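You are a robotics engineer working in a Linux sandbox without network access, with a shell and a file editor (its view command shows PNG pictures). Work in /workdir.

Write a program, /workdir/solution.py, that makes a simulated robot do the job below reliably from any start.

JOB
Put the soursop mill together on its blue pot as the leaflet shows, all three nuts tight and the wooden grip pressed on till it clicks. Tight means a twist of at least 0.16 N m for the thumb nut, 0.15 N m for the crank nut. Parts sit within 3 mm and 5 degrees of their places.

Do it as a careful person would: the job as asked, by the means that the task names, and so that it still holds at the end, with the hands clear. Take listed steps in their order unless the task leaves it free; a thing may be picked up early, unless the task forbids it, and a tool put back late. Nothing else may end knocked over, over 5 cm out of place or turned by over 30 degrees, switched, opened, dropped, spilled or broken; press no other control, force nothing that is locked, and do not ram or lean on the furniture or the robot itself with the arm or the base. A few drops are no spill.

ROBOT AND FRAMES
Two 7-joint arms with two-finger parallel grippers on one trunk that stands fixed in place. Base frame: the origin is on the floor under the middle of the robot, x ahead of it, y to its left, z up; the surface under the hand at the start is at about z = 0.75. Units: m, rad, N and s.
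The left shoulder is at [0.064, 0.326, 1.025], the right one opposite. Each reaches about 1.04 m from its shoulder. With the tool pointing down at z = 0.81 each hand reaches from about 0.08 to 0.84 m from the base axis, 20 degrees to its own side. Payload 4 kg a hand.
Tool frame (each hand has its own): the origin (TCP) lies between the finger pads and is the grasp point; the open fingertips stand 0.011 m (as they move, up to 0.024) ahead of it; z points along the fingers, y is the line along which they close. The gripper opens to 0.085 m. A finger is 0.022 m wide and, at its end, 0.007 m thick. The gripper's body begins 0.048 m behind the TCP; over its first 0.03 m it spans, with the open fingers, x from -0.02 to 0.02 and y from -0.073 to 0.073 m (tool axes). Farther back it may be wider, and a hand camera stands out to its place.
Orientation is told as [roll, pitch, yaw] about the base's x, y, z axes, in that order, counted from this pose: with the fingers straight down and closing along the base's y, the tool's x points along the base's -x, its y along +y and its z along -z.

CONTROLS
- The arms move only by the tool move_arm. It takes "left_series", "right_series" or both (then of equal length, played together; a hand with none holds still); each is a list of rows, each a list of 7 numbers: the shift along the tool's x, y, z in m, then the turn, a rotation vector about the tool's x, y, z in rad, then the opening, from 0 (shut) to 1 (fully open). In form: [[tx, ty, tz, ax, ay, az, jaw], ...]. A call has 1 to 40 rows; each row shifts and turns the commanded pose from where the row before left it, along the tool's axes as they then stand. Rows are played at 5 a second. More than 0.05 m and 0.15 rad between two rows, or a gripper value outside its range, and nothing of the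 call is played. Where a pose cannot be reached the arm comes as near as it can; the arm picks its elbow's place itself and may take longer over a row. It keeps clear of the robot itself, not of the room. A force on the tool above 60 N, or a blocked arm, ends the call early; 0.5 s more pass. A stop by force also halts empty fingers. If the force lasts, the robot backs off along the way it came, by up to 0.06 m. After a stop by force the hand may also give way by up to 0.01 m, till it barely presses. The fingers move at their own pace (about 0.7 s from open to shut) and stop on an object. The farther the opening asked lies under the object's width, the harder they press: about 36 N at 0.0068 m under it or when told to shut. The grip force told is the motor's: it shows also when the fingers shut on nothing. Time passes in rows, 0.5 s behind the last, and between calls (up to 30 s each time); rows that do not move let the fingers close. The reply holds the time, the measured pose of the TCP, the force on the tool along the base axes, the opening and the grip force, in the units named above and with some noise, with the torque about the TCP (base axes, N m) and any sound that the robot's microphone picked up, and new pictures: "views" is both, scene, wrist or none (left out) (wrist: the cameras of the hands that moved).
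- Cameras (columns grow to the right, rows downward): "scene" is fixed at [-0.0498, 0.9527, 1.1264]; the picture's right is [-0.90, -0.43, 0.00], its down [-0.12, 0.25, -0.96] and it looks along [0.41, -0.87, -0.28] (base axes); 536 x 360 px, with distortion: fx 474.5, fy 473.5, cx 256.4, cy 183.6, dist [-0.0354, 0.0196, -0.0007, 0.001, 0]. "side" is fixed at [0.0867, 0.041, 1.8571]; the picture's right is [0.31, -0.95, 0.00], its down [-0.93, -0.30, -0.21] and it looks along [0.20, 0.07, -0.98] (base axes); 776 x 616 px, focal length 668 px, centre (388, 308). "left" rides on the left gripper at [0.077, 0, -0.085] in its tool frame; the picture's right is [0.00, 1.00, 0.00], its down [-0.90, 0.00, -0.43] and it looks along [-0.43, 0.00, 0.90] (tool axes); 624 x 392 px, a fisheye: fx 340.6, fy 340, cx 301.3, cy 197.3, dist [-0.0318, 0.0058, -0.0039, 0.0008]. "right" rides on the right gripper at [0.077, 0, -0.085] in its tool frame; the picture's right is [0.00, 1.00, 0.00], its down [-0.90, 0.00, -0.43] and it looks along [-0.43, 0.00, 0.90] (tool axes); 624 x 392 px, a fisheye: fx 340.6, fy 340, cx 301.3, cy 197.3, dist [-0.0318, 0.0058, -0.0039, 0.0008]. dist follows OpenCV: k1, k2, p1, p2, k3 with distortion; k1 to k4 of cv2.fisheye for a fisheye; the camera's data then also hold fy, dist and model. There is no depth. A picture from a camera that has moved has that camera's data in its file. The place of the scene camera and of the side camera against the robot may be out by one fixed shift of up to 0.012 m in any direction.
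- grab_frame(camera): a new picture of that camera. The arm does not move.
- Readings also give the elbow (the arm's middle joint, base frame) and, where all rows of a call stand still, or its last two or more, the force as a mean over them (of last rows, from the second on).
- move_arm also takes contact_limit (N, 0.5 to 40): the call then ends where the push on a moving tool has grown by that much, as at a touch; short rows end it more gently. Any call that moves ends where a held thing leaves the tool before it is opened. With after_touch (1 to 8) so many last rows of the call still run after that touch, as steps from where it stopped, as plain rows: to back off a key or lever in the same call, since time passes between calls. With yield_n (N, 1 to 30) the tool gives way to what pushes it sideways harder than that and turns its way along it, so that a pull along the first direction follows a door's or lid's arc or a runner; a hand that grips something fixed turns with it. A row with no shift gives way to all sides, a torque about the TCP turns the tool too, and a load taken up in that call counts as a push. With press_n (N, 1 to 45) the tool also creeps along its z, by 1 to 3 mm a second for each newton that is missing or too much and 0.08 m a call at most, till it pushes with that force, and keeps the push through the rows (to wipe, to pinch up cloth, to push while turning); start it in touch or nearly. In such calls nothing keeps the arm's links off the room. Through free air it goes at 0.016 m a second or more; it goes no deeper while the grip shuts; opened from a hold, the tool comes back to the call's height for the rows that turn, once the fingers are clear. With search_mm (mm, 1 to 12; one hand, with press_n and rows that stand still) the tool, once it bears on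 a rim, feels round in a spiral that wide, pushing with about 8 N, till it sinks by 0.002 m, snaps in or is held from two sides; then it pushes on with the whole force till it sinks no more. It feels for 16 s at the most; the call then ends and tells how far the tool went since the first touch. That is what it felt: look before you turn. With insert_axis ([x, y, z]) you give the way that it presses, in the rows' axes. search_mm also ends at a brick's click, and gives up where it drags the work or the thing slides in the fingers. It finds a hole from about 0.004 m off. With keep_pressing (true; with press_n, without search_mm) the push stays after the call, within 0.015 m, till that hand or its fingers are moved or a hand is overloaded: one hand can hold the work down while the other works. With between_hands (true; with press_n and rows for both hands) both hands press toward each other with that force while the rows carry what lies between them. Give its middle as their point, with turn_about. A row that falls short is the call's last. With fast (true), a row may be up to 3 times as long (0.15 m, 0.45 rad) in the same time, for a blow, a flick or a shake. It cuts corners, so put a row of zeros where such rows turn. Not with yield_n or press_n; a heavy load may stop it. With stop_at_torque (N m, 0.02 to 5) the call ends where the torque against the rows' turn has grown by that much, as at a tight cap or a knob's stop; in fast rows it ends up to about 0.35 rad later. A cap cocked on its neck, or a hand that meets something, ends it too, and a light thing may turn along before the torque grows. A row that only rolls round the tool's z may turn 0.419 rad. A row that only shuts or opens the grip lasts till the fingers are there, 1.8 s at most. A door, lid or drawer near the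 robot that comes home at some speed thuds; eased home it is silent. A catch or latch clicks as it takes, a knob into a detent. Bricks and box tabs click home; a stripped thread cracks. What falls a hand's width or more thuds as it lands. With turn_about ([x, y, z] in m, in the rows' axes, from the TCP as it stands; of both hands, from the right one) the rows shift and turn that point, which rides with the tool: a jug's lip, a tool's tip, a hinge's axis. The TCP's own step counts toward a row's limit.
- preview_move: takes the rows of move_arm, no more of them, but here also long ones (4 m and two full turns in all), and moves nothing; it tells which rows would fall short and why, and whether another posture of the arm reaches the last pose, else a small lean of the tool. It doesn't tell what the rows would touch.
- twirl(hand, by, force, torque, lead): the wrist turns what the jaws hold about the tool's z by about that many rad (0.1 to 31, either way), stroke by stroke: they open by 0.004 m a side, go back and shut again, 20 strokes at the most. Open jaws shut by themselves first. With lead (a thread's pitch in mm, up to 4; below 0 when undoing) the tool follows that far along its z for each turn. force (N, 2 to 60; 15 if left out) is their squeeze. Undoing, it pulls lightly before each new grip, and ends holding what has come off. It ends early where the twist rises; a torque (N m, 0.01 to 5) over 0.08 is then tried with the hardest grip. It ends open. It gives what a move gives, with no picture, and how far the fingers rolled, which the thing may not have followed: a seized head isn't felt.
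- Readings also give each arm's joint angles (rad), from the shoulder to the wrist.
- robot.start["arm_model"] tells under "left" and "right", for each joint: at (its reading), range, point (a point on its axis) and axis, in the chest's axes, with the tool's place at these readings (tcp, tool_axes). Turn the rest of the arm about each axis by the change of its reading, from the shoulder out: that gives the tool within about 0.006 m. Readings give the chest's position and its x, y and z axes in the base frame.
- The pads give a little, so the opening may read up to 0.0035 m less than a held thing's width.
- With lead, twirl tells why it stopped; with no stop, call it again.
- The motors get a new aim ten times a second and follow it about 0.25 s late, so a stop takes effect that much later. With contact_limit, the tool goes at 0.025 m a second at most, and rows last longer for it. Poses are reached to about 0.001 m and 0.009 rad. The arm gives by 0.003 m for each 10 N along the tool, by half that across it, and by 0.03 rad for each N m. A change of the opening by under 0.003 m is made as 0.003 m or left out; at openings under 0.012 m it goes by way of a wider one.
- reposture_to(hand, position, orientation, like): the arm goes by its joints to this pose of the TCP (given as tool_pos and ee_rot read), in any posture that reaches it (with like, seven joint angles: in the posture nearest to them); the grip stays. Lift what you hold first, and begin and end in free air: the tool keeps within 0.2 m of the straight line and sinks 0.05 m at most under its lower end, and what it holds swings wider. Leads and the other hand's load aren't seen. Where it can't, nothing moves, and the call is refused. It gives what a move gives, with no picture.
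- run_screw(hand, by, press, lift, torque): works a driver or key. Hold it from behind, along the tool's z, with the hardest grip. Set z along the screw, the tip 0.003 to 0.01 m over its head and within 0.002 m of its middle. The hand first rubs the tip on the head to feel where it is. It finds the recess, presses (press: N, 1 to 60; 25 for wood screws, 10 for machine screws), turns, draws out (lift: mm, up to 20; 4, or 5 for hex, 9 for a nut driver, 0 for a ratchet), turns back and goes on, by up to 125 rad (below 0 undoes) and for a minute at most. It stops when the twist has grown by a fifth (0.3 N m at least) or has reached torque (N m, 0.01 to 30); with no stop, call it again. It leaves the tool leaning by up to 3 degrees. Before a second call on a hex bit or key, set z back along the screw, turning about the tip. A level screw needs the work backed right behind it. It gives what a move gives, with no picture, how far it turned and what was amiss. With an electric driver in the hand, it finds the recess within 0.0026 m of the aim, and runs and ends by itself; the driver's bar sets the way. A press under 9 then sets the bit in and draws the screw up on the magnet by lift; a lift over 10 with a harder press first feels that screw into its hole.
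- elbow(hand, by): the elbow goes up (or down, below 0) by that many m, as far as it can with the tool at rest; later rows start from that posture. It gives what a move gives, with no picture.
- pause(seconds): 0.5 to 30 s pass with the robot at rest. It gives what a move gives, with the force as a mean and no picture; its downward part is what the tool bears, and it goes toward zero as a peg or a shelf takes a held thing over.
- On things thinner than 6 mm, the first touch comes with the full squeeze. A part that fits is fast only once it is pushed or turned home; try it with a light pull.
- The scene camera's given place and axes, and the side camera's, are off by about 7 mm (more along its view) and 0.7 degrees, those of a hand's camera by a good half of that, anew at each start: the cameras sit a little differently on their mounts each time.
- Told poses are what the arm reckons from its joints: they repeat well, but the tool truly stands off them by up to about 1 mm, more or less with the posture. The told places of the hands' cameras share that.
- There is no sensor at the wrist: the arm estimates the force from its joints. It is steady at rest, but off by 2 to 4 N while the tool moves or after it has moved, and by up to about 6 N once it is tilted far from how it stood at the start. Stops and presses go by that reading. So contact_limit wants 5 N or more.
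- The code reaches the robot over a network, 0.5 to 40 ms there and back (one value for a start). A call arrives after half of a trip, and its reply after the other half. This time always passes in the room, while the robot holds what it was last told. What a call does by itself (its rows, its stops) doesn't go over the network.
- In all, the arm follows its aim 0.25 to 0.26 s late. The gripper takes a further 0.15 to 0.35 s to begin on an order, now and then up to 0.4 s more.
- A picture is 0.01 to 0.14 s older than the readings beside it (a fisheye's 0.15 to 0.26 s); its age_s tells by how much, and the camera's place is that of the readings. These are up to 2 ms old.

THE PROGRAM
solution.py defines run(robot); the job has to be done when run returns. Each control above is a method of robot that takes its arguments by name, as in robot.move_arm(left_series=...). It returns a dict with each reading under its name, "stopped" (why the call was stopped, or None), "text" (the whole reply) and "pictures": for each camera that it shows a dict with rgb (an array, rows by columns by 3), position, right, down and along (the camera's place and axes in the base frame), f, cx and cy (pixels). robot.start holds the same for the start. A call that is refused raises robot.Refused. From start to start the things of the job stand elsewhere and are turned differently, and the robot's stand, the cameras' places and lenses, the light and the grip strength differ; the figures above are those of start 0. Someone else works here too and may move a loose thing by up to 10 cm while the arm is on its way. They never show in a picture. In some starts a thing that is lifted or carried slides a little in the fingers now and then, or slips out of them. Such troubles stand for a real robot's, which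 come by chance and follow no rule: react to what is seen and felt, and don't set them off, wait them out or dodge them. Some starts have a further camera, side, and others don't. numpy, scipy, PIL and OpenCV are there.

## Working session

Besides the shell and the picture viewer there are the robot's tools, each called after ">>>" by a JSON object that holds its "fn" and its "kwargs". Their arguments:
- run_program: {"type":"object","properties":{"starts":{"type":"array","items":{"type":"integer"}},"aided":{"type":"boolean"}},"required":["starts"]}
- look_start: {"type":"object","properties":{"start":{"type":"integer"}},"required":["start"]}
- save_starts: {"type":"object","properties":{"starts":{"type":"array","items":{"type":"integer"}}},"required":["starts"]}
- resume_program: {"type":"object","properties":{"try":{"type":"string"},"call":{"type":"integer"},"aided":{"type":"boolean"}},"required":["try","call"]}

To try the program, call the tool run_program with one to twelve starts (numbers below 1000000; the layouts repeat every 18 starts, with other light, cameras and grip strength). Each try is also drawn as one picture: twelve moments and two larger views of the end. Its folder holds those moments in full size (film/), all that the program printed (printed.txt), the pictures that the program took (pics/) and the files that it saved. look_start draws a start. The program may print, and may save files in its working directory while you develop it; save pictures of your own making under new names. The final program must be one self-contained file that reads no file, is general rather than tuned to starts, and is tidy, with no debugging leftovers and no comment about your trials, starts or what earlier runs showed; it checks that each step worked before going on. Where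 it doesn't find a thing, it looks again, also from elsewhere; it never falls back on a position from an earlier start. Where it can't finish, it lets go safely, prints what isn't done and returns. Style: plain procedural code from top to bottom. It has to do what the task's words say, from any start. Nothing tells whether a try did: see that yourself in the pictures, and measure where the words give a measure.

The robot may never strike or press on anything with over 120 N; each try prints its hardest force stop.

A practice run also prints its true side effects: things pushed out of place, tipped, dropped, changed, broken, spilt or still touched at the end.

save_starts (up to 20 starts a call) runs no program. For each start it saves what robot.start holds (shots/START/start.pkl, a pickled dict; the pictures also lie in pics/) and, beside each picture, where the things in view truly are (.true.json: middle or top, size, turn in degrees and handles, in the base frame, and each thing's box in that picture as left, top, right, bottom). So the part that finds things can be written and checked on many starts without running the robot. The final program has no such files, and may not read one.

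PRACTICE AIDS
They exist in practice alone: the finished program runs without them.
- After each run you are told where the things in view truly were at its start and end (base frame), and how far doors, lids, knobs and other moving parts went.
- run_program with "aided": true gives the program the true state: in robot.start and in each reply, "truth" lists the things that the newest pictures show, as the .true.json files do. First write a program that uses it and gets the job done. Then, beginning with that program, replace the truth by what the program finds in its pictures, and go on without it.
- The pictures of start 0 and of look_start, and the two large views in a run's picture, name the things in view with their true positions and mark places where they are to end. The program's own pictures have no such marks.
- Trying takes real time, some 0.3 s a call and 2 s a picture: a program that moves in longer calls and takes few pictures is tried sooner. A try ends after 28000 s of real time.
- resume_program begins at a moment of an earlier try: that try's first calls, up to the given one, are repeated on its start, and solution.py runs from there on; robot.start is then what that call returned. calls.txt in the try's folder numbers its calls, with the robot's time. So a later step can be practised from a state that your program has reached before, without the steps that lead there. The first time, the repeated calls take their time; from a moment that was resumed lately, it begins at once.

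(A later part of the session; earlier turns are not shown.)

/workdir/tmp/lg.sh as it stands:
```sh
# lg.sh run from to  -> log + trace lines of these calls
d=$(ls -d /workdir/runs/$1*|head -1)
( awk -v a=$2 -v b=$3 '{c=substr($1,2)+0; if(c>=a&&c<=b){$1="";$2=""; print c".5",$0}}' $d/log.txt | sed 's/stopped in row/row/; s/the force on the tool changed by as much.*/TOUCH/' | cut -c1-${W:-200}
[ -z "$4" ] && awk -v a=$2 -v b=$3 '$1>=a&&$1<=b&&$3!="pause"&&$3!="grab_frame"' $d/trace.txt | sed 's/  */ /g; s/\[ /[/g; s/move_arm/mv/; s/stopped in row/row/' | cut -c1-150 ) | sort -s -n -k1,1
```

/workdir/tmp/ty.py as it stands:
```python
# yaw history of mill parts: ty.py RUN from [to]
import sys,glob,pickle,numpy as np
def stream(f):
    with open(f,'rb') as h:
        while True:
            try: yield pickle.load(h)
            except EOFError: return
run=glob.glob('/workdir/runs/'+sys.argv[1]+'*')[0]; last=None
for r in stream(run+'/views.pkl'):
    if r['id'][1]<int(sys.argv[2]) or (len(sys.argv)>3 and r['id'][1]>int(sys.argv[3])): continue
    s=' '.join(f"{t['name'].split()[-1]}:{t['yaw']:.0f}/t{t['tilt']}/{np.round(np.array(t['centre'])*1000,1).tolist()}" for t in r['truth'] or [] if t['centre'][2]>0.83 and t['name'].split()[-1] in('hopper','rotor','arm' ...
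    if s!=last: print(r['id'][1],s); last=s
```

>>> {"fn": "run_program", "kwargs": {"starts": [45,46,47,48,49,50,51,52,53,57], "aided": true}}

```text
start 45: the program ran to its end; ended at 1998 s after 847 calls; force stops 0; side effects: none; picture: runs/019_start45/film.png
truly, at the start (base frame, m): enamel catch pot middle [0.379, 0.042, 0.785], turned 157.0 degrees; mill hopper middle [0.568, 0.404, 0.799], turned -16.0 degrees; sieve disc middle [0.319, 0.271, 0.768], turned -16.0 degrees; red paddle rotor middle [0.418, -0.432, 0.801], turned -28.0 degrees; coil spring middle [0.574, -0.152, 0.769], turned 140.0 degrees; brass bush middle [0.362, -0.402, 0.759], turned 180.0 degrees; bridge bar middle [0.315, -0.251, 0.771], turned -98.0 degrees; crank arm middle [0.44, -0.125, 0.772], turned 56.0 degrees; thumb nut middle [0.302, 0.381, 0.766], turned 62.0 degrees; thumb nut middle [0.36, 0.48, 0.761], turned 31.0 degrees; crank nut middle [0.55, -0.259, 0.767], turned -41.0 degrees; wooden crank grip middle [0.424, -0.266, 0.771], turned -156.0 degrees; soursop mill parts board middle [0.424, -0.266, 0.764], turned -98.0 degrees; soursop mill parts board middle [0.444, 0.335, 0.754], turned -90.0 degrees; soursop mill leaflet middle [0.751, 0.006, 0.883], turned -95.0 degrees
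truly, at the end (base frame, m): enamel catch pot middle [0.377, 0.043, 0.785], turned 156.0 degrees; mill hopper middle [0.378, 0.044, 0.841], turned 58.0 degrees; sieve disc middle [0.377, 0.043, 0.814], turned -24.0 degrees; red paddle rotor middle [0.377, 0.045, 0.861], turned -135.0 degrees; coil spring middle [0.377, 0.043, 0.845], turned 131.0 degrees; brass bush middle [0.378, 0.044, 0.861], turned 115.0 degrees; bridge bar middle [0.378, 0.044, 0.869], turned -123.0 degrees; crank arm middle [0.392, 0.071, 0.904], turned 60.0 degrees; thumb nut middle [0.426, 0.12, 0.88], turned 41.0 degrees; thumb nut middle [0.329, -0.032, 0.88], turned -62.0 degrees; crank nut middle [0.378, 0.047, 0.911], turned 93.0 degrees; wooden crank grip middle [0.407, 0.095, 0.921], turned -9.0 degrees; soursop mill parts board middle [0.424, -0.266, 0.764], turned -98.0 degrees; soursop mill parts board middle [0.444, 0.335, 0.754], turned -90.0 degrees
Trouble: the right hand fell short of [0.41 0.1  0.98].
The mill is together.

start 46: the program ran to its end; ended at 210 s after 123 calls; force stops 0; side effects: mill grip is still touched; picture: runs/019_start46/film.png
truly, at the start (base frame, m): enamel catch pot middle [0.444, 0.064, 0.785], turned -85.0 degrees; mill hopper middle [0.506, 0.327, 0.799], turned -95.0 degrees; sieve disc middle [0.266, 0.304, 0.768], turned 92.0 degrees; red paddle rotor middle [0.615, -0.286, 0.801], turned 75.0 degrees; coil spring middle [0.482, -0.372, 0.758], turned -178.0 degrees; brass bush middle [0.272, -0.07, 0.755], turned 5.0 degrees; bridge bar middle [0.315, -0.221, 0.771], turned -88.0 degrees; crank arm middle [0.391, -0.147, 0.783], turned 90.0 degrees; thumb nut middle [0.372, 0.492, 0.766], turned -21.0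 degrees; thumb nut middle [0.372, 0.346, 0.766], turned -168.0 degrees; crank nut middle [0.44, -0.342, 0.767], turned -8.0 degrees; wooden crank grip middle [0.541, -0.119, 0.771], turned 77.0 degrees; soursop mill leaflet middle [0.743, 0.006, 0.883], turned -91.0 degrees; soursop mill parts board middle [0.421, 0.391, 0.754], turned -100.0 degrees; soursop mill parts board middle [0.425, -0.217, 0.764], turned -88.0 degrees
truly, at the end (base frame, m): enamel catch pot middle [0.444, 0.064, 0.785], turned -85.0 degrees; mill hopper middle [0.506, 0.327, 0.799], turned -95.0 degrees; sieve disc middle [0.266, 0.304, 0.768], turned 92.0 degrees; red paddle rotor middle [0.615, -0.286, 0.801], turned 75.0 degrees; coil spring middle [0.482, -0.372, 0.758], turned -178.0 degrees; brass bush middle [0.272, -0.07, 0.755], turned 5.0 degrees; bridge bar middle [0.315, -0.221, 0.771], turned -88.0 degrees; crank arm middle [0.391, -0.147, 0.783], turned 90.0 degrees; thumb nut middle [0.372, 0.492, 0.766], turned -21.0 degrees; thumb nut middle [0.372, 0.346, 0.766], turned -168.0 degrees; crank nut middle [0.44, -0.342, 0.767], turned -8.0 degrees; wooden crank grip middle [0.542, -0.118, 0.942], turned 89.0 degrees; soursop mill parts board middle [0.425, -0.217, 0.764], turned -88.0 degrees; soursop mill leaflet middle [0.743, 0.006, 0.883], turned -91.0 degrees; soursop mill parts board middle [0.421, 0.391, 0.754], turned -100.0 degrees
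Trouble: no clear way for the right hand to [ 0.55 -0.14  0.86].
Trouble: no clear way for the right hand to [ 0.55 -0.14  0.86].
Trouble: no clear way for the right hand to [ 0.55 -0.14  0.86].
Trouble: no clear way for the right hand to [ 0.55 -0.14  0.86].
Trouble: no clear way for the right hand to [ 0.55 -0.14  0.86].
Trouble: no clear way for the right hand to [ 0.55 -0.14  0.86].
Trouble: no clear way for the right hand to [ 0.55 -0.14  0.86].
Trouble: no clear way for the right hand to [ 0.55 -0.14  0.86].
Trouble: no clear way for the right hand to [ 0.55 -0.14  0.86].
Trouble: no clear way for the right hand to [ 0.55 -0.14  0.86].
Trouble: no clear way for the right hand to [ 0.55 -0.14  0.86].
Trouble: no clear way for the right hand to [ 0.55 -0.14  0.86].
Trouble: no clear way for the right hand to [ 0.55 -0.14  0.86].
Trouble: no clear way for the right hand to [ 0.55 -0.14  0.86].
Trouble: no clear way for the right hand to [ 0.55 -0.14  0.86].
Trouble: no clear way for the right hand to [ 0.55 -0.14  0.86].
Trouble: no clear way for the right hand to [ 0.55 -0.14  0.86].
Trouble: no clear way for the right hand to [ 0.55 -0.14  0.86].
Not done: hopper, sieve, rotor, spring, bush, bar, first thumb nut, second thumb nut, crank, crank nut, grip.

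start 47: the program ran to its end; ended at 211 s after 122 calls; force stops 0; side effects: none; picture: runs/019_start47/film.png
truly, at the start (base frame, m): enamel catch pot middle [0.458, 0.059, 0.785], turned -71.0 degrees; mill hopper middle [0.55, 0.39, 0.799], turned -102.0 degrees; sieve disc middle [0.383, 0.291, 0.768], turned -88.0 degrees; red paddle rotor middle [0.59, -0.398, 0.808], turned 4.0 degrees; coil spring middle [0.419, -0.12, 0.761], turned 46.0 degrees; brass bush middle [0.467, -0.272, 0.763], turned -137.0 degrees; bridge bar middle [0.398, -0.278, 0.771], turned -88.0 degrees; crank arm middle [0.338, -0.201, 0.768], turned -91.0 degrees; thumb nut middle [0.401, 0.477, 0.766], turned 169.0 degrees; thumb nut middle [0.64, 0.22, 0.761], turned -111.0 degrees; crank nut middle [0.63, -0.283, 0.767], turned 107.0 degrees; wooden crank grip middle [0.481, -0.204, 0.771], turned -115.0 degrees; soursop mill parts board middle [0.508, -0.274, 0.764], turned -88.0 degrees; soursop mill parts board middle [0.475, 0.354, 0.754], turned -88.0 degrees; soursop mill leaflet middle [0.773, 0.107, 0.883], turned -91.0 degrees
truly, at the end (base frame, m): enamel catch pot middle [0.458, 0.059, 0.785], turned -71.0 degrees; mill hopper middle [0.55, 0.39, 0.799], turned -102.0 degrees; sieve disc middle [0.383, 0.291, 0.768], turned -88.0 degrees; red paddle rotor middle [0.59, -0.397, 0.808], turned 4.0 degrees; coil spring middle [0.419, -0.12, 0.761], turned 46.0 degrees; brass bush middle [0.467, -0.271, 0.763], turned -137.0 degrees; bridge bar middle [0.398, -0.278, 0.771], turned -88.0 degrees; crank arm middle [0.338, -0.201, 0.768], turned -91.0 degrees; thumb nut middle [0.401, 0.477, 0.766], turned 169.0 degrees; thumb nut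 middle [0.64, 0.22, 0.761], turned -111.0 degrees; crank nut middle [0.63, -0.282, 0.767], turned 107.0 degrees; wooden crank grip middle [0.572, -0.2, 0.779], turned -137.0 degrees; soursop mill parts board middle [0.508, -0.274, 0.764], turned -88.0 degrees; soursop mill leaflet middle [0.773, 0.107, 0.883], turned -91.0 degrees; soursop mill parts board middle [0.475, 0.354, 0.754], turned -88.0 degrees
Trouble: no clear way for the right hand to [ 0.36 -0.36  1.15].
Trouble: no clear way for the right hand to [ 0.36 -0.36  1.15].
Trouble: no clear way for the right hand to [ 0.36 -0.36  1.15].
Trouble: no clear way for the right hand to [ 0.36 -0.36  1.15].
Trouble: no clear way for the right hand to [ 0.36 -0.36  1.15].
Trouble: no clear way for the right hand to [ 0.36 -0.36  1.15].
Trouble: no clear way for the right hand to [ 0.36 -0.36  1.15].
Trouble: no clear way for the right hand to [ 0.36 -0.36  1.15].
Trouble: no clear way for the right hand to [ 0.36 -0.36  1.15].
Not done: hopper, sieve, rotor, spring, bush, bar, first thumb nut, second thumb nut, crank, crank nut, grip.

start 48: the program ran to its end; ended at 212 s after 123 calls; force stops 0; side effects: mill grip is still touched; picture: runs/019_start48/film.png
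truly, at the start (base frame, m): enamel catch pot middle [0.397, 0.047, 0.785], turned 156.0 degrees; mill hopper middle [0.516, 0.377, 0.799], turned -73.0 degrees; sieve disc middle [0.302, 0.259, 0.768], turned 43.0 degrees; red paddle rotor middle [0.44, -0.382, 0.805], turned -107.0 degrees; coil spring middle [0.441, -0.271, 0.769], turned 135.0 degrees; brass bush middle [0.27, -0.175, 0.763], turned -67.0 degrees; bridge bar middle [0.319, -0.253, 0.771], turned -85.0 degrees; crank arm middle [0.42, -0.168, 0.773], turned 101.0 degrees; thumb nut middle [0.316, 0.475, 0.766], turned 16.0 degrees; thumb nut middle [0.337, 0.421, 0.766], turned -145.0 degrees; crank nut middle [0.277, -0.11, 0.762], turned 56.0 degrees; wooden crank grip middle [0.539, -0.274, 0.771], turned 128.0 degrees; soursop mill parts board middle [0.428, -0.242, 0.764], turned -85.0 degrees; soursop mill parts board middle [0.439, 0.35, 0.754], turned -88.0 degrees; soursop mill leaflet middle [0.736, 0.021, 0.883], turned -88.0 degrees
truly, at the end (base frame, m): enamel catch pot middle [0.397, 0.047, 0.785], turned 156.0 degrees; mill hopper middle [0.516, 0.377, 0.799], turned -73.0 degrees; sieve disc middle [0.302, 0.259, 0.768], turned 43.0 degrees; red paddle rotor middle [0.44, -0.382, 0.805], turned -107.0 degrees; coil spring middle [0.441, -0.271, 0.769], turned 135.0 degrees; brass bush middle [0.27, -0.175, 0.763], turned -67.0 degrees; bridge bar middle [0.319, -0.253, 0.771], turned -85.0 degrees; crank arm middle [0.42, -0.168, 0.773], turned 101.0 degrees; thumb nut middle [0.316, 0.475, 0.766], turned 16.0 degrees; thumb nut middle [0.337, 0.421, 0.766], turned -145.0 degrees; crank nut middle [0.277, -0.11, 0.762], turned 56.0 degrees; wooden crank grip middle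 [0.539, -0.274, 0.942], turned 127.0 degrees; soursop mill parts board middle [0.428, -0.242, 0.764], turned -85.0 degrees; soursop mill leaflet middle [0.736, 0.021, 0.883], turned -88.0 degrees; soursop mill parts board middle [0.439, 0.35, 0.754], turned -88.0 degrees
Trouble: no clear way for the right hand to [ 0.55 -0.22  0.86].
Trouble: no clear way for the right hand to [ 0.55 -0.22  0.86].
Trouble: no clear way for the right hand to [ 0.55 -0.22  0.86].
Trouble: no clear way for the right hand to [ 0.55 -0.22  0.86].
Trouble: no clear way for the right hand to [ 0.55 -0.22  0.86].
Trouble: no clear way for the right hand to [ 0.55 -0.22  0.86].
Trouble: no clear way for the right hand to [ 0.55 -0.22  0.86].
Trouble: no clear way for the right hand to [ 0.55 -0.22  0.86].
Trouble: no clear way for the right hand to [ 0.55 -0.22  0.86].
Trouble: no clear way for the right hand to [ 0.55 -0.22  0.86].
Trouble: no clear way for the right hand to [ 0.55 -0.22  0.86].
Trouble: no clear way for the right hand to [ 0.55 -0.22  0.86].
Trouble: no clear way for the right hand to [ 0.55 -0.22  0.86].
Trouble: no clear way for the right hand to [ 0.55 -0.22  0.86].
Trouble: no clear way for the right hand to [ 0.55 -0.22  0.86].
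Trouble: no clear way for the right hand to [ 0.55 -0.22  0.86].
Trouble: no clear way for the right hand to [ 0.55 -0.22  0.86].
Trouble: no clear way for the right hand to [ 0.55 -0.22  0.86].
Not done: hopper, sieve, rotor, spring, bush, bar, first thumb nut, second thumb nut, crank, crank nut, grip.

start 49: the program ran to its end; ended at 1842 s after 761 calls; force stops 0; side effects: none; picture: runs/019_start49/film.png
truly, at the start (base frame, m): enamel catch pot middle [0.405, 0.134, 0.785], turned -16.0 degrees; mill hopper middle [0.53, 0.505, 0.799], turned 175.0 degrees; sieve disc middle [0.353, 0.37, 0.768], turned -87.0 degrees; red paddle rotor middle [0.489, -0.227, 0.809], turned 5.0 degrees; coil spring middle [0.465, -0.356, 0.761], turned 50.0 degrees; brass bush middle [0.532, -0.101, 0.763], turned -175.0 degrees; bridge bar middle [0.321, -0.191, 0.771], turned -87.0 degrees; crank arm middle [0.572, -0.046, 0.773], turned 63.0 degrees; thumb nut middle [0.298, 0.456, 0.766], turned 77.0 degrees; thumb nut middle [0.376, 0.53, 0.766], turned -162.0 degrees; crank nut middle [0.557, -0.147, 0.767], turned -178.0 degrees; wooden crank grip middle [0.371, -0.177, 0.771], turned -66.0 degrees; soursop mill parts board middle [0.431, -0.185, 0.764], turned -87.0 degrees; soursop mill leaflet middle [0.72, 0.091, 0.883], turned -90.0 degrees; soursop mill parts board middle [0.445, 0.435, 0.754], turned -87.0 degrees
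truly, at the end (base frame, m): enamel catch pot middle [0.405, 0.134, 0.785], turned -16.0 degrees; mill hopper middle [0.404, 0.134, 0.841], turned -105.0 degrees; sieve disc middle [0.404, 0.133, 0.814], turned -88.0 degrees; red paddle rotor middle [0.405, 0.134, 0.861], turned 62.0 degrees; coil spring middle [0.404, 0.133, 0.845], turned 36.0 degrees; brass bush middle [0.405, 0.134, 0.861], turned 165.0 degrees; bridge bar middle [0.404, 0.134, 0.869], turned 75.0 degrees; crank arm middle [0.412, 0.163, 0.904], turned 76.0 degrees; thumb nut middle [0.428, 0.221, 0.88], turned 59.0 degrees; thumb nut middle [0.38, 0.047, 0.88], turned 179.0 degrees; crank nut middle [0.405, 0.136, 0.911], turned -43.0 degrees; wooden crank grip middle [0.419, 0.191, 0.921], turned 143.0 degrees; soursop mill parts board middle [0.445, 0.435, 0.754], turned -87.0 degrees; soursop mill parts board middle [0.431, -0.185, 0.764], turned -87.0 degrees
The mill is together.

start 50: the program ran to its end; ended at 2073 s after 946 calls; force stops 0; side effects: none; picture: runs/019_start50/film.png
truly, at the start (base frame, m): enamel catch pot middle [0.496, 0.053, 0.785], turned -63.0 degrees; mill hopper middle [0.551, 0.284, 0.799], turned 165.0 degrees; sieve disc middle [0.335, 0.28, 0.768], turned 154.0 degrees; red paddle rotor middle [0.528, -0.403, 0.809], turned 127.0 degrees; coil spring middle [0.344, -0.347, 0.769], turned -169.0 degrees; brass bush middle [0.428, -0.347, 0.763], turned -79.0 degrees; bridge bar middle [0.382, -0.293, 0.771], turned -85.0 degrees; crank arm middle [0.622, -0.254, 0.773], turned -172.0 degrees; thumb nut middle [0.4, 0.471, 0.766], turned -63.0 degrees; thumb nut middle [0.314, 0.442, 0.761], turned -116.0 degrees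; crank nut middle [0.577, -0.156, 0.767], turned 167.0 degrees; wooden crank grip middle [0.628, -0.335, 0.771], turned 153.0 degrees; soursop mill parts board middle [0.492, -0.284, 0.764], turned -85.0 degrees; soursop mill parts board middle [0.478, 0.357, 0.754], turned -90.0 degrees; soursop mill leaflet middle [0.801, 0.012, 0.883], turned -94.0 degrees
truly, at the end (base frame, m): enamel catch pot middle [0.496, 0.054, 0.785], turned -63.0 degrees; mill hopper middle [0.495, 0.054, 0.841], turned 145.0 degrees; sieve disc middle [0.495, 0.053, 0.814], turned 149.0 degrees; red paddle rotor middle [0.495, 0.054, 0.861], turned 128.0 degrees; coil spring middle [0.495, 0.054, 0.845], turned -114.0 degrees; brass bush middle [0.494, 0.054, 0.861], turned -26.0 degrees; bridge bar middle [0.496, 0.054, 0.869], turned -35.0 degrees; crank arm middle [0.472, 0.072, 0.904], turned 143.0 degrees; thumb nut middle [0.421, 0.106, 0.88], turned -76.0 degrees; thumb nut middle [0.569, 0.003, 0.88], turned -147.0 degrees; crank nut middle [0.494, 0.055, 0.911], turned 11.0 degrees; wooden crank grip middle [0.449, 0.089, 0.922], turned -163.0 degrees; soursop mill parts board middle [0.492, -0.284, 0.764], turned -85.0 degrees; soursop mill parts board middle [0.478, 0.357, 0.754], turned -90.0 degrees
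Trouble: the left hand fell short of [ 0.52 -0.05  0.92].
Trouble: the bush slipped out of the fingers.
Trouble: the bar slipped out of the fingers.
Trouble: the right hand fell short of [0.51 0.11 0.98].
The mill is together.

start 51: the program ran to its end; ended at 2339 s after 1061 calls; force stops 0; side effects: none; picture: runs/019_start51/film.png
truly, at the start (base frame, m): enamel catch pot middle [0.567, -0.018, 0.785], turned -180.0 degrees; mill hopper middle [0.516, 0.365, 0.799], turned -103.0 degrees; sieve disc middle [0.373, 0.101, 0.767], turned 110.0 degrees; red paddle rotor middle [0.634, -0.455, 0.8], turned 82.0 degrees; coil spring middle [0.459, -0.246, 0.758], turned -180.0 degrees; brass bush middle [0.607, -0.262, 0.76], turned 142.0 degrees; bridge bar middle [0.342, -0.397, 0.771], turned -89.0 degrees; crank arm middle [0.598, -0.296, 0.773], turned 29.0 degrees; thumb nut middle [0.375, 0.368, 0.766], turned -144.0 degrees; thumb nut middle [0.356, 0.318, 0.766], turned 79.0 degrees; crank nut middle [0.478, -0.389, 0.767], turned 98.0 degrees; wooden crank grip middle [0.426, -0.475, 0.771], turned -61.0 degrees; soursop mill parts board middle [0.452, -0.396, 0.764], turned -89.0 degrees; soursop mill parts board middle [0.509, 0.251, 0.754], turned -86.0 degrees; soursop mill leaflet middle [0.793, -0.039, 0.883], turned -90.0 degrees
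truly, at the end (base frame, m): enamel catch pot middle [0.566, -0.017, 0.785], turned -180.0 degrees; mill hopper middle [0.566, -0.016, 0.841], turned 56.0 degrees; sieve disc middle [0.565, -0.017, 0.814], turned 87.0 degrees; red paddle rotor middle [0.566, -0.016, 0.861], turned 44.0 degrees; coil spring middle [0.566, -0.016, 0.845], turned 12.0 degrees; bridge bar middle [0.566, -0.016, 0.869], turned 56.0 degrees; crank arm middle [0.582, 0.009, 0.904], turned 58.0 degrees; thumb nut middle [0.616, 0.059, 0.88], turned -178.0 degrees; thumb nut middle [0.516, -0.091, 0.88], turned 64.0 degrees; crank nut middle [0.568, -0.014, 0.911], turned -135.0 degrees; wooden crank grip middle [0.598, 0.034, 0.921], turned -15.0 degrees; soursop mill parts board middle [0.452, -0.396, 0.764], turned -89.0 degrees
Not done: crank along the bar.

start 52: the program ran to its end; ended at 2206 s after 957 calls; force stops 0; side effects: none; picture: runs/019_start52/film.png
truly, at the start (base frame, m): enamel catch pot middle [0.588, 0.017, 0.785], turned -125.0 degrees; mill hopper middle [0.654, 0.338, 0.799], turned -36.0 degrees; sieve disc middle [0.43, 0.227, 0.768], turned -90.0 degrees; red paddle rotor middle [0.672, -0.454, 0.809], turned -62.0 degrees; coil spring middle [0.466, -0.292, 0.769], turned -62.0 degrees; brass bush middle [0.401, -0.168, 0.755], turned -118.0 degrees; bridge bar middle [0.419, -0.328, 0.771], turned -91.0 degrees; crank arm middle [0.343, -0.398, 0.76], turned -90.0 degrees; thumb nut middle [0.418, 0.431, 0.761], turned 33.0 degrees; thumb nut middle [0.402, 0.322, 0.766], turned 57.0 degrees; crank nut middle [0.527, -0.242, 0.767], turned -110.0 degrees; wooden crank grip middle [0.633, -0.246, 0.771], turned 100.0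 degrees; soursop mill parts board middle [0.529, -0.33, 0.764], turned -91.0 degrees; soursop mill parts board middle [0.525, 0.287, 0.754], turned -90.0 degrees
truly, at the end (base frame, m): enamel catch pot middle [0.591, 0.018, 0.785], turned -127.0 degrees; mill hopper middle [0.591, 0.019, 0.841], turned -112.0 degrees; sieve disc middle [0.59, 0.018, 0.814], turned -103.0 degrees; red paddle rotor middle [0.591, 0.019, 0.861], turned -125.0 degrees; coil spring middle [0.591, 0.018, 0.845], turned -127.0 degrees; brass bush middle [0.591, 0.019, 0.861], turned 146.0 degrees; bridge bar middle [0.591, 0.018, 0.869], turned -112.0 degrees; crank arm middle [0.601, 0.047, 0.904], turned 69.0 degrees; thumb nut middle [0.557, -0.065, 0.88], turned 104.0 degrees; thumb nut middle [0.624, 0.102, 0.88], turned 35.0 degrees; crank nut middle [0.591, 0.021, 0.911], turned 25.0 degrees; wooden crank grip middle [0.611, 0.073, 0.921], turned 68.0 degrees; soursop mill parts board middle [0.529, -0.33, 0.764], turned -91.0 degrees
Trouble: the crank is no longer where it was.
Trouble: the crank is no longer where it was.
The mill is together.

start 53: the program ran to its end; ended at 2028 s after 1125 calls; force stops 0; side effects: none; picture: runs/019_start53/film.png
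truly, at the start (base frame, m): enamel catch pot middle [0.638, 0.035, 0.785], turned 10.0 degrees; mill hopper middle [0.665, 0.459, 0.799], turned -27.0 degrees; sieve disc middle [0.443, 0.245, 0.768], turned 130.0 degrees; red paddle rotor middle [0.72, -0.296, 0.809], turned -174.0 degrees; coil spring middle [0.586, -0.294, 0.769], turned 3.0 degrees; brass bush middle [0.647, -0.241, 0.763], turned -169.0 degrees; bridge bar middle [0.48, -0.304, 0.771], turned -81.0 degrees; crank arm middle [0.591, -0.203, 0.776], turned 31.0 degrees; thumb nut middle [0.497, 0.47, 0.766], turned 45.0 degrees; thumb nut middle [0.504, 0.419, 0.766], turned 69.0 degrees; crank nut middle [0.711, -0.179, 0.767], turned -19.0 degrees; wooden crank grip middle [0.61, -0.353, 0.771], turned -171.0 degrees; soursop mill parts board middle [0.588, -0.287, 0.764], turned -81.0 degrees; soursop mill parts board middle [0.584, 0.352, 0.754], turned -86.0 degrees
truly, at the end (base frame, m): enamel catch pot middle [0.632, 0.035, 0.785], turned 7.0 degrees; mill hopper middle [0.631, 0.035, 0.841], turned -82.0 degrees; sieve disc middle [0.631, 0.034, 0.814], turned 119.0 degrees; red paddle rotor middle [0.631, 0.034, 0.861], turned -100.0 degrees; coil spring middle [0.632, 0.034, 0.845], turned -64.0 degrees; brass bush middle [0.632, 0.034, 0.861], turned -175.0 degrees; bridge bar middle [0.631, 0.034, 0.869], turned -83.0 degrees; crank arm middle [0.591, -0.202, 0.776], turned 32.0 degrees; thumb nut middle [0.531, 0.41, 0.766], turned -91.0 degrees; thumb nut middle [0.619, 0.124, 0.88], turned 37.0 degrees; crank nut middle [0.711, -0.179, 0.767], turned -19.0 degrees; wooden crank grip middle [0.606, -0.381, 0.779], turned -8.0 degrees
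Trouble: the right hand fell short of [ 0.64 -0.37  0.85].
Trouble: the second thumb nut could not be taken upright.
Trouble: the second thumb nut could not be taken upright.
Trouble: the second thumb nut slipped out of the fingers.
Trouble: there is no way to take the second thumb nut.
Trouble: there is no way to take the second thumb nut.
Trouble: there is no way to take the second thumb nut.
Trouble: there is no way to take the second thumb nut.
Trouble: there is no way to take the second thumb nut.
Not done: second thumb nut, crank, crank nut, grip.

start 57: the program ran to its end; ended at 2096 s after 913 calls; force stops 0; side effects: none; picture: runs/019_start57/film.png
truly, at the start (base frame, m): enamel catch pot middle [0.501, 0.085, 0.785], turned -171.0 degrees; mill hopper middle [0.542, 0.379, 0.799], turned -93.0 degrees; sieve disc middle [0.345, 0.332, 0.768], turned -159.0 degrees; red paddle rotor middle [0.617, -0.138, 0.809], turned 171.0 degrees; coil spring middle [0.435, -0.294, 0.769], turned 66.0 degrees; brass bush middle [0.393, -0.119, 0.755], turned -49.0 degrees; bridge bar middle [0.376, -0.291, 0.771], turned -84.0 degrees; crank arm middle [0.641, -0.334, 0.773], turned -119.0 degrees; thumb nut middle [0.427, 0.468, 0.766], turned 4.0 degrees; thumb nut middle [0.375, 0.482, 0.766], turned 59.0 degrees; crank nut middle [0.313, -0.253, 0.762], turned -96.0 degrees; wooden crank grip middle [0.415, -0.255, 0.771], turned 115.0 degrees; soursop mill parts board middle [0.482, 0.381, 0.754], turned -93.0 degrees; soursop mill parts board middle [0.486, -0.28, 0.764], turned -84.0 degrees; soursop mill leaflet middle [0.797, 0.12, 0.883], turned -86.0 degrees
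truly, at the end (base frame, m): enamel catch pot middle [0.5, 0.086, 0.785], turned -172.0 degrees; mill hopper middle [0.499, 0.086, 0.841], turned -118.0 degrees; sieve disc middle [0.498, 0.085, 0.814], turned -172.0 degrees; red paddle rotor middle [0.499, 0.086, 0.861], turned 51.0 degrees; coil spring middle [0.499, 0.086, 0.845], turned 68.0 degrees; brass bush middle [0.499, 0.087, 0.861], turned -77.0 degrees; bridge bar middle [0.499, 0.086, 0.869], turned 62.0 degrees; crank arm middle [0.511, 0.113, 0.904], turned 65.0 degrees; thumb nut middle [0.457, 0.006, 0.88], turned -1.0 degrees; thumb nut middle [0.54, 0.165, 0.88], turned 35.0 degrees; crank nut middle [0.5, 0.088, 0.911], turned -10.0 degrees; wooden crank grip middle [0.523, 0.139, 0.921], turned -162.0 degrees; soursop mill parts board middle [0.486, -0.28, 0.764], turned -84.0 degrees; soursop mill parts board middle [0.482, 0.381, 0.754], turned -93.0 degrees
Trouble: the spring cannot be brought over its seat.
Not done: crank along the bar.
```

```bash
cd /workdir
python3 tmp/sum.py 019 crank_nut grip line_up | cut -c1-300; for s in 45 49 50 51 52 57; do echo $s; c=$(grep -n "twirl" runs/019_start$s/log.txt | tail -1 | sed 's/.*\[\([0-9]*\) .*s\] twirl.*/\1/'); python3 tmp/ty.py 019_start$s $c $((c+16)) | sed 's/\/\[[^]]*\]//g'; done
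```

```text
019_start45
 672_crank_nut: S0.12 R.56 take690 6.8 FENCE tw15.0 tw12.9 tw11.5 tw2.1! tw0.5! |744 S0.51(0.6,-0.3,t0)
 756_grip: S0.21 R.59 take775 14.2 *795snap <799 the right hand fell short of [0.41 0.1  0.98].> |803 S0.50(0.4,-1.4,t3)
 813_line_up: TURN-5.2 STRADDLE |834 <847 RINT The mill is together.>
019_start46
019_start47
019_start48
019_start49
 610_crank_nut: S0.18 R.61 take628 6.5 FENCE tw14.8 tw15.0 tw11.2 tw0.0! tw0.5! |682 S0.57(0.6,-0.6,t0)
 694_grip: S0.22 R.56 take713 -0.3 *734snap PRESSED True |738 S0.52(0.3,-1.1,t2)
 748_line_up: <759 RINT The mill is together.>
019_start50
 767_crank_nut: S0.16 R.51 take785 6.4 FENCE tw15.0 tw12.6 tw11.5 tw2.0! tw0.8! |841 S0.42(0.9,-1.3,t1)
 853_grip: S0.18 R.47 take871(off -0.1,-1.4) 14.5 *893snap <897 the right hand fell short of [0.51 0.11 0.98].> |901 S0.40(0.6,0.0,t2)
 911_line_up: TURN69.8 STRADDLE |932 <945 RINT The mill is together.>
019_start51
 825_crank_nut: S0.11 R.57 take843 6.8 FENCE tw15.0 tw12.7 tw11.5 tw2.0! tw0.7! |897 S0.56(0.4,0.3,t0)
 909_grip: S0.19 R.41 take928 0.7 *949snap PRESSED True |953 S0.51(0.4,-1.2,t2)
 963_line_up: TURN-6.3 STRADDLE |984 TURN-4.4 STRADDLE |1007 TURN-3.7 STRADDLE |1030 TURN-3.1 STRADDLE <1055 crank along the bar.>
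019_start52
 764_crank_nut: S0.12 R.47(e2) take782 6.9 FENCE tw15.0 tw12.6 tw12.0 tw2.0! tw0.8! |836 S0.46(0.5,-0.1,t0)
 848_grip: S0.22 R.50(e3) take866/L15 1.5 *885snap PRESSED True |889 S0.49(0.2,-0.6,t2)
 899_line_up: TURN-4.9 STRADDLE |920 TURN-2.7 STRADDLE |943 <956 RINT The mill is together.>
019_start53
019_start57
 652_crank_nut: S0.16 R.41t43 take670/L45 h0.3/1 down 6.3 R.43 take702 6.9@122.5,202.5 FENCE tw14.8 tw12.6 tw12.0 tw1.9! tw0.8! |758 S0.56(0.4,0.5,t1)
 770_grip: S0.17 R.58 take788 0.4 *807snap PRESSED True |811 S0.54(0.8,0.7,t2)
 821_line_up: TURN-12.2 STRADDLE |842 TURN-4.4 STRADDLE |865 TURN-3.6 STRADDLE |888 TURN-3.3 STRADDLE <913 crank along the bar.>
45
731 hopper:57/t0 rotor:-138/t0 arm:56/t0 nut:83/t0
736 hopper:58/t0 rotor:-128/t1 arm:61/t1 nut:95/t1
49
669 hopper:-105/t0 rotor:59/t1 arm:73/t1 nut:-52/t1
674 hopper:-105/t0 rotor:68/t1 arm:76/t1 nut:-42/t1
50
828 hopper:145/t0 rotor:59/t1 arm:72/t1 nut:-66/t1
833 hopper:145/t0 rotor:67/t1 arm:75/t1 nut:-57/t1
51
884 hopper:56/t0 rotor:45/t1 arm:59/t1 nut:-141/t1
889 hopper:56/t0 rotor:54/t1 arm:63/t1 nut:-130/t1
52
823 hopper:-112/t0 rotor:-126/t0 arm:68/t0 nut:16/t0
828 hopper:-112/t0 rotor:-116/t1 arm:72/t1 nut:28/t1
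57
745 hopper:-117/t0 rotor:57/t2 arm:71/t2 nut:-12/t2
750 hopper:-117/t0 rotor:66/t2 arm:74/t2 nut:0/t2
```

```bash
cd /workdir && for d in runs/010* runs/011* runs/012* runs/016*; do echo "$d: $(grep "twirl {'hand': 'right'" $d/log.txt | sed "s/.*'by': \([-0-9.]*\),\(.*\)} |\(.*\)| fingers rolled: \([-0-9.]*\) \/ strokes: \([0-9]*\).*/by\1 \4(\5)[\3]/; s/the twist at the wrist rose to the torque asked for/!/; s/ \+/ /g" | tr '\n' ' ' | cut -c1-400)"; done; sh tmp/lg.sh 019_start45 708 742 | cut -c1-170; cat tmp/x3.py | head -50
```

```text
runs/010_start13: 
runs/011_start13: 
runs/012_start13: by0.6 0.593(1)[ ] by31 14.137(6)[ ] by31 15.708(6)[ ] by31 12.566(5)[ ] by31 5.079(7)[ it turns too hard, or the strokes slip, at about 0.54 N m ] by0.5 0.14(2)[ ! ] 
runs/016_start18: 
runs/016_start19: 
runs/016_start21: 
runs/016_start22: 
runs/016_start31: 
runs/016_start35: 
708 1544.0 mv right 14 [381.1 41.6 936.5] [-0.4 -0.11 -177.79] F[0.8 -0.1 1.1] T[-0.09 0.02 0.1 ] w29.3 6 row 11 (right hand): the forc
708.5   move_arm {'contact_limit': 6} | row 11 (right hand): TOUCH
708.5   lower crank nut short 6.8 [381.1 41.8] F [ 0.8 -0.1 1.1]
708.5   FENCE
709 1545.6 mv left 3 [360.3 500. 1150. ] [0.11 0.11 179.91] F[1.9 -0.3 1.2] T[-0.03 0.37 -0.08] w44.9 
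710 1548.9 mv left 13 [443.6 161.5 933.7] [-0.23 -65.03 -117.69] F[1.2 3.5 1.6] T[-0.01 0.27 0.08] w44.9 
712 1551.0 mv left 3 [424.6 124.8 915.3] [-0.11 -65.09 -118.32] F[2.5 1.8 0.6] T[0.05 0.26 -0.28] w44.9 
714 1554.0 mv left 7 [413.8 105.2 905.1] [-0.11 -65.09 -118.32] F[3.2 3.3 1.3] T[0.02 0.32 -0.18] w44.9 8 
715 1555.7 mv left 3 [413.9 105.3 905.1] [-0.11 -65.09 -118.32] F[3.1 3.2 1.4] T[0.03 0.31 -0.17] w24.2 
716 1620.9 twirl right 0 [379.7 43. 935.1] [-0.17 -0.29 42.51] F[1.7 0. 1.8] T[-0.04 0.25 0.07] w44.1 
716.5   twirl {'hand': 'right', 'lead': 1.0, 'by': 15, 'torque': 0.1} | | fingers rolled: 14.992 / strokes: 6
717 1621.7 mv right 1 [379.7 43. 934.2] [-0.11 0.23 42.51] F[1.5 0.4 2.3] T[0.05 0.08 0.15] w44.1 
719 1683.8 twirl right 0 [378. 43. 932.6] [0. 0.57 22.4 ] F[0.8 -1.1 1.4] T[0.12 0.07 0.2 ] w43.7 
719.5   twirl {'hand': 'right', 'lead': 1.0, 'by': 15, 'torque': 0.1} | | fingers rolled: 12.915 / strokes: 5
720 1684.5 mv right 1 [378. 42.9 931.2] [0.06 0.11 22.4 ] F[1.5 -1.7 1.5] T[0.18 0.19 0.16] w43.7 
722 1754.4 twirl right 0 [377.5 43.4 930.5] [-0.23 0.17 142.78] F[2.3 0.2 1.4] T[-0.07 0.37 0.24] w44.9 
722.5   twirl {'hand': 'right', 'lead': 1.0, 'by': 15, 'torque': 0.1} | | fingers rolled: 11.519 / strokes: 6
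723 1755.2 mv right 1 [377.6 43.4 930.5] [0.34 0. 142.78] F[1.8 -0.4 1.1] T[0. 0.16 0.18] w44.9 
725 1785.2 twirl right 0 [376.4 43.7 930.2] [0.17 -0.4 -169.71] F[1.2 -0.5 1.4] T[0.09 0.17 0.01] w44.5 the twist at the wrist rose to the torqu
725.5   twirl {'hand': 'right', 'lead': 1.0, 'by': 15, 'torque': 0.1} | the twist at the wrist rose to the torque asked for | fingers rolled: 2.112 / strokes: 4 / stopped
726 1786.0 mv right 1 [376.2 43.7 930.3] [0. 0.11 -169.71] F[1.3 -0.8 1.5] T[0.28 0.2 0.07] w44.5 
728 1801.9 twirl right 0 [374.6 45.5 930. ] [0.06 0. 177.67] F[1.6 0.4 2. ] T[-0.05 0.2 0.17] w44.9 the twist at the wrist rose to the torqu
728.5   twirl {'hand': 'right', 'lead': 1.0, 'by': 1.0, 'force': 40, 'torque': 0.28} | the twist at the wrist rose to the torque asked for | fingers rolled: 0.524 / strok
729 1802.6 mv right 1 [374.6 45.5 929.9] [0.06 0. 177.67] F[1.6 0.4 2. ] T[-0.04 0.22 0.17] w44.9 
732 1805.4 mv left 3 [413.3 105.3 905.2] [-0.52 -65.2 -117.8 ] F[2. 3.4 1.5] T[-0.02 0.25 -0.18] w20.3 
733 1807.2 mv right 3 [375.1 43.9 930.1] [0.23 -0.29 177.67] F[0.7 -2.2 2.9] T[-0.26 0.16 0.15] w30.0 
734 1808.7 mv right 5 [375. 43.6 930.1] [0.29 0. -176.64] F[0.8 -3.8 2.8] T[-0.09 0.24 0.08] w30.0 
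737 1811.3 mv left 3 [414. 105. 904.9] [-0.52 -65.09 -117.8 ] F[4. 3.2 1.8] T[0.07 0.28 -0.29] w35.9 
738 1812.4 mv left 3 [418.2 113.5 909.2] [-0.52 -65.03 -117.8 ] F[4.2 1.4 1.6] T[0.12 0.16 -0.42] w35.9 
739 1813.8 mv left 4 [435.2 145.4 926.4] [-0.52 -65.03 -117.69] F[3.8 1.6 0.3] T[-0.01 0.41 -0.45] w35.9 
741 1816.1 mv right 3 [374.7 45.6 929.9] [0. -0.23 -176.41] F[1.2 0.1 2. ] T[-0.09 0.27 0.09] w40.2 
742 1817.0 mv right 2 [374.5 45.6 939.9] [-0.11 -0.11 -176.41] F[0.4 -0.3 1.5] T[0.04 0.07 0.17] w40.2 
HOME={'left':down_at([0.35,0.5,1.06]),'right':down_at([0.35,-0.36,1.06])}
def run(robot):
    robot=Proxy(robot); begin(robot); seed_truth(robot)
    T=robot.start['truth']; pickle.dump(T,open('truth0.pkl','wb'))
    for t in T:
        if 'leaflet' in t['name']: S.places['leaflet']=pose([*t['centre'][:2],TABLE],UP*np.radians(t['yaw']+90))
    for h in HANDS: travel(h,HOME[h])
    for h,sg in (('right',-1),('left',1)):
        for x,y in ((0.36,0.36),(0.58,0.36),(0.58,0.18),(0.56,0.0),(0.36,0.12)):
            try: travel(h,aimed_at(np.array([x,0.05+sg*y,TABLE]),np.pi,0.15,0.39)); look(h); log('survey',h)
            except Trouble as e: log('TROUBLE',e)
        log('cal',h,calibrate(h),show(S.places['pot']),S.mount[h][:3,3]*1000,turn_of(S.mount[h])*1000)
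        for t in T:
            if t['name'] in('enamel catch pot',) or 'soursop' in t['name']: continue
            if (t['name'] in('mill hopper','sieve disc','thumb nut'))!=(h=='left'): continue
            c=np.array(t['centre']); r=np.linalg.norm(t['size'])/2
            for y in (125,235):
                try: v=look_at(h,c,np.radians(y),distance=0.15+0.8*r); log('close',t['name'],v is not None)
                except Trouble as e: log('TROUBLE',e)
        travel(h,HOME[h])
    checkpoint('end')
```

```bash
cd /workdir && for s in 46 47; do sh tmp/lg.sh 019_start$s 100 123 | grep -v "fit \|CHECKPOINT" | cut -c1-130 | head -22; echo; done; grep -h "REFUSED" runs/019*/log.txt | cut -d' ' -f3- | cut -c1-220 | sed 's/[0-9.]\+/N/g' | sort | uniq -c
```

```text
101 183.6 mv right 1 [535.5 -143.8 954.2] [0. 55.23 -103.59] F[1.6 -1.4 3.6] T[-0.43 -0.02 -0.05] w27.0 
101.5   set_down right grip
101.5   PRINT Trouble: no clear way for the right hand to [ 0.55 -0.14 0.86].
103 186.0 mv right 1 [535.5 -143.8 954.2] [0. 55.23 -103.59] F[1.7 -1.4 3.6] T[-0.43 -0.01 -0.05] w27.0 
103.5   set_down right grip
103.5   PRINT Trouble: no clear way for the right hand to [ 0.55 -0.14 0.86].
105 188.4 mv right 1 [535.5 -143.8 954.2] [0. 55.23 -103.59] F[1.6 -1.4 3.5] T[-0.44 -0.01 -0.05] w27.0 
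105.5   set_down right grip
105.5   PRINT Trouble: no clear way for the right hand to [ 0.55 -0.14 0.86].
107 190.8 mv right 1 [535.5 -143.8 954.2] [0. 55.23 -103.59] F[1.6 -1.3 3.6] T[-0.45 0. -0.05] w27.0 
107.5   set_down right grip
107.5   PRINT Trouble: no clear way for the right hand to [ 0.55 -0.14 0.86].
109 193.1 mv right 1 [535.5 -143.8 954.2] [0. 55.23 -103.59] F[1.7 -1.4 3.5] T[-0.43 -0.01 -0.05] w27.0 
109.5   set_down right grip
109.5   PRINT Trouble: no clear way for the right hand to [ 0.55 -0.14 0.86].
111 195.4 mv right 1 [535.5 -143.8 954.2] [0. 55.23 -103.59] F[1.7 -1.3 3.5] T[-0.43 -0.01 -0.05] w27.0 
111.5   set_down right grip
111.5   PRINT Trouble: no clear way for the right hand to [ 0.55 -0.14 0.86].
113 198.0 mv right 1 [535.5 -143.8 954.2] [0. 55.23 -103.59] F[1.6 -1.4 3.5] T[-0.42 -0.02 -0.06] w27.0 
113.5   set_down right grip
113.5   PRINT Trouble: no clear way for the right hand to [ 0.55 -0.14 0.86].
115 200.3 mv right 1 [535.5 -143.8 954.2] [0. 55.23 -103.59] F[1.7 -1.4 3.5] T[-0.43 -0.01 -0.04] w27.0 

100 189.6 mv right 13 [556.6 -211.4 799.7] [-1.09 60.1 -146.28] F[1.8 2.7 -0.5] T[-0.18 -0.01 0.17] w26.3 6 row 13 (right hand): t
100.5   move_arm {'contact_limit': 6} | row 13 (right hand): TOUCH
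100.5   lower grip short 5.0 [ 572.2 -200.1] F [ 1.8 2.7 -0.5]
101 191.2 mv right 3 [556.5 -211.4 799.7] [-1.03 60.22 -146.28] F[1.2 2.5 -1.1] T[-0.18 -0.02 0.14] w36.4 
102 192.1 mv right 2 [549.5 -216.7 804.8] [-0.92 60.22 -146.28] F[1.1 3. -1.2] T[-0.02 -0.21 0.15] w36.4 
103 193.2 mv right 3 [521.3 -236.3 824.7] [-1.03 60.22 -146.28] F[1. 2.6 -1.2] T[-0.05 -0.17 -0.01] w36.4 
104.5   PRINT Trouble: no clear way for the right hand to [ 0.36 -0.36 1.15].
106.5   PRINT Trouble: no clear way for the right hand to [ 0.36 -0.36 1.15].
108.5   PRINT Trouble: no clear way for the right hand to [ 0.36 -0.36 1.15].
110.5   PRINT Trouble: no clear way for the right hand to [ 0.36 -0.36 1.15].
112.5   PRINT Trouble: no clear way for the right hand to [ 0.36 -0.36 1.15].
114.5   PRINT Trouble: no clear way for the right hand to [ 0.36 -0.36 1.15].
116.5   PRINT Trouble: no clear way for the right hand to [ 0.36 -0.36 1.15].
118.5   PRINT Trouble: no clear way for the right hand to [ 0.36 -0.36 1.15].
120.5   PRINT Trouble: no clear way for the right hand to [ 0.36 -0.36 1.15].
120.5   PRINT Not done: hopper, sieve, rotor, spring, bush, bar, first thumb nut, second thumb nut, crank, crank nut, grip.

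     13 REFUSED reposture_to it found no way there; nothing moved
```

```bash
cd /workdir && python3 tmp/sum.py 019 | grep -v "crank_nut:\|_grip:\|line_up\|end:" | grep "start\|<\|STOCK\|@\|FIND" | cut -c1-400
```

```text
019_start45
 STOCK R.59t85 take77/L30 down 5.1
 314_bush: S0.34(1.6,-6.3,t2) R.62t23 take332/L15 down 4.2 R.58 take367 -0.2@-129.8,214.7 |391 S0.59(0.7,-0.0,t1)
 401_bar: S0.23 R.63 take419 -2.7 0.2@-1.7,0.1 |446 S0.60(0.9,-0.1,t0)
 520_second_thu: S0.11 R.53t44 take539 down 4.9 R.57 take571 5.8@-107.0,-459.7 tw15.0 tw14.8 tw7.9! tw0.5! |608 S0.60(0.1,-0.0,t2)
019_start46
 STOCK R.65t85 take77/L30 down <89 no clear way for the right hand to [ 0.55 -0.14  0.86].> down <91 no clear way for the right hand to [ 0.55 -0.14  0.86].> down <93 no clear way for the right hand to [ 0.55 -0.14  0.86].> down <95 no clear way for the right hand to [ 0.55 -0.14  0.86].> down <97 no clear way for the right hand to [ 0.55 -0.14  0.86].> down <99 no clear way for the right hand to 
019_start47
 STOCK R.52t85 R.65 take77/L60 down REFUSED REFUSED 5.0
 104_hopper: <104 no clear way for the right hand to [ 0.36 -0.36  1.15].> |106 <106 no clear way for the right hand to [ 0.36 -0.36  1.15].> |108 <108 no clear way for the right hand to [ 0.36 -0.36  1.15].> |110 <110 no clear way for the right hand to [ 0.36 -0.36  1.15].> |112 <112 no clear way for the right hand to [ 0.36 -0.36  1.15].> |114 <114 no clear way for the right hand to [ 0.36 -0.36
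019_start48
 STOCK R.58t85 take77/L45 down <89 no clear way for the right hand to [ 0.55 -0.22  0.86].> down <91 no clear way for the right hand to [ 0.55 -0.22  0.86].> down <93 no clear way for the right hand to [ 0.55 -0.22  0.86].> down <95 no clear way for the right hand to [ 0.55 -0.22  0.86].> down <97 no clear way for the right hand to [ 0.55 -0.22  0.86].> down <99 no clear way for the right hand to 
019_start49
 STOCK R.54t85 R.74 take77/L60(off -1.1,-0.6) down REFUSED REFUSED 4.6
 373_bar: S0.24 R.68 take391 -3.7 0.5@-0.3,0.9 |418 S0.70(0.4,0.1,t0)
019_start50
 STOCK R.48t85 take77/L60 down REFUSED 5.4
 102_hopper: S0.08 R.48 take122/L27 h0.3/2 h0.4/12 -0.3 <146 the left hand fell short of [ 0.52 -0.05  0.92].> |148 S0.54(0.0,-0.1,t0)
 318_bush: S0.26(1.4,-2.0,t2) R.50 take336 <347 the bush slipped out of the fingers.> |349 S0.26(0.4,-0.5,t2) STOCK R.52 take402 0.2 |424 S0.53(0.5,0.3,t1)
 434_bar: S0.20 R.56 take452 <465 the bar slipped out of the fingers.> |467 S0.19 STOCK R.55 take520 -2.5 -0.0@-1.0,0.4 |545 S0.51(0.6,0.2,t1)
 619_second_thu: S0.12 R.44t50 take637/L45 down h0.3/3 4.6 R.51 take669 6.1@143.8,-457.5 tw15.0 tw13.8 tw8.7! tw0.4! |703 S0.56(0.7,-0.1,t2)
019_start51
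 STOCK R.55t85 take77/L45 down 4.7 R.20t90(e59) STOCK R.44t90 R.38 take155 down 5.1 R.44t90 take187/L90 h0.3/1 down 4.4 R.41t90 take219/L60 down REFUSED 5.4
 470_bush: S0.31(0.7,-2.5,t1) R.55t34 take489 down 4.2 R.57t33 take521/L15 down 5.6 R.60 take553 0.4@-29.4,205.6 |577 S0.60(0.8,0.0,t1)
 587_bar: S0.27(0.4,-5.8,t1) R.61 take605 -4.2 0.8@0.6,-1.3 |630 S0.66(0.7,0.1,t1)
019_start52
 STOCK R.54t85(e3) take77/L45 down 3.6
 369_bar: S0.21 R.54(e3) take387 -3.8 0.9@0.3,-0.8 |414 S0.64(0.3,-0.6,t0)
 488_second_thu: S0.20 R.54t46 take506 down 5.1 R.53 take541 7.7@110.6,-444.8 tw15.0 tw13.8 tw8.8! tw0.2! |578 S0.54(0.2,1.2,t2)
 588_crank: S0.16 R.62t91(e3) take608/L90 down h0.2/2 3.4 R.46t90(e3) take640/L60 <644 the crank is no longer where it was.> |646 S0.17 R.46t90 take668/L45 <673 the crank is no longer where it was.> |675 S0.16 R.45t90(e2) take697/L60 h0.3/2 down REFUSED 3.8 R.57(e3) take730 0.9@214.9,159.6 |754 S0.52(0.4,0.5,t5)
019_start53
 STOCK R.57t85 R.61 take77/L90 down 5.0 R.57t85 take109/L30 down REFUSED 6.2 <139 the right hand fell short of [ 0.64 -0.37  0.85].>
 409_bar: S0.26(0.3,-6.0,t0) R.64 take427 -3.9 0.5@-1.3,1.1 |452 S0.69(0.3,0.1,t0)
 526_second_thu: S0.18 R.10(e60) STOCK R.55 take588 down 5.0 R.56 take620 down 4.8 R.55 take652 down 5.3 R.55 take684 down 4.7 R.56 take716 down 4.5 <738 the second thumb nut could not be taken upright.> |740 S0.18 R.55 take759 down 4.9 R.56 take791 down 4.8 R.55 take823 down 4.8 R.54 take855 down 4.8 R.54 take887 down 4.8 <909 the second thumb nut could not be taken upright.> |911 S0.18 R.55 take
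019_start57
 STOCK R.54t85 R.48 take77/L45 down 4.5
 267_spring: S0.19 R.46 take285 h0.3/1 <297 the spring cannot be brought over its seat.> down 5.7 |310 S0.17 R.51 take331 h0.3/0 0.2 |354 S0.61(0.6,-0.0,t0)
 417_bar: S0.26(0.0,-5.7,t0) R.65 take435 -3.0 0.2@-0.6,-0.3 |460 S0.68(1.1,0.3,t0)
```

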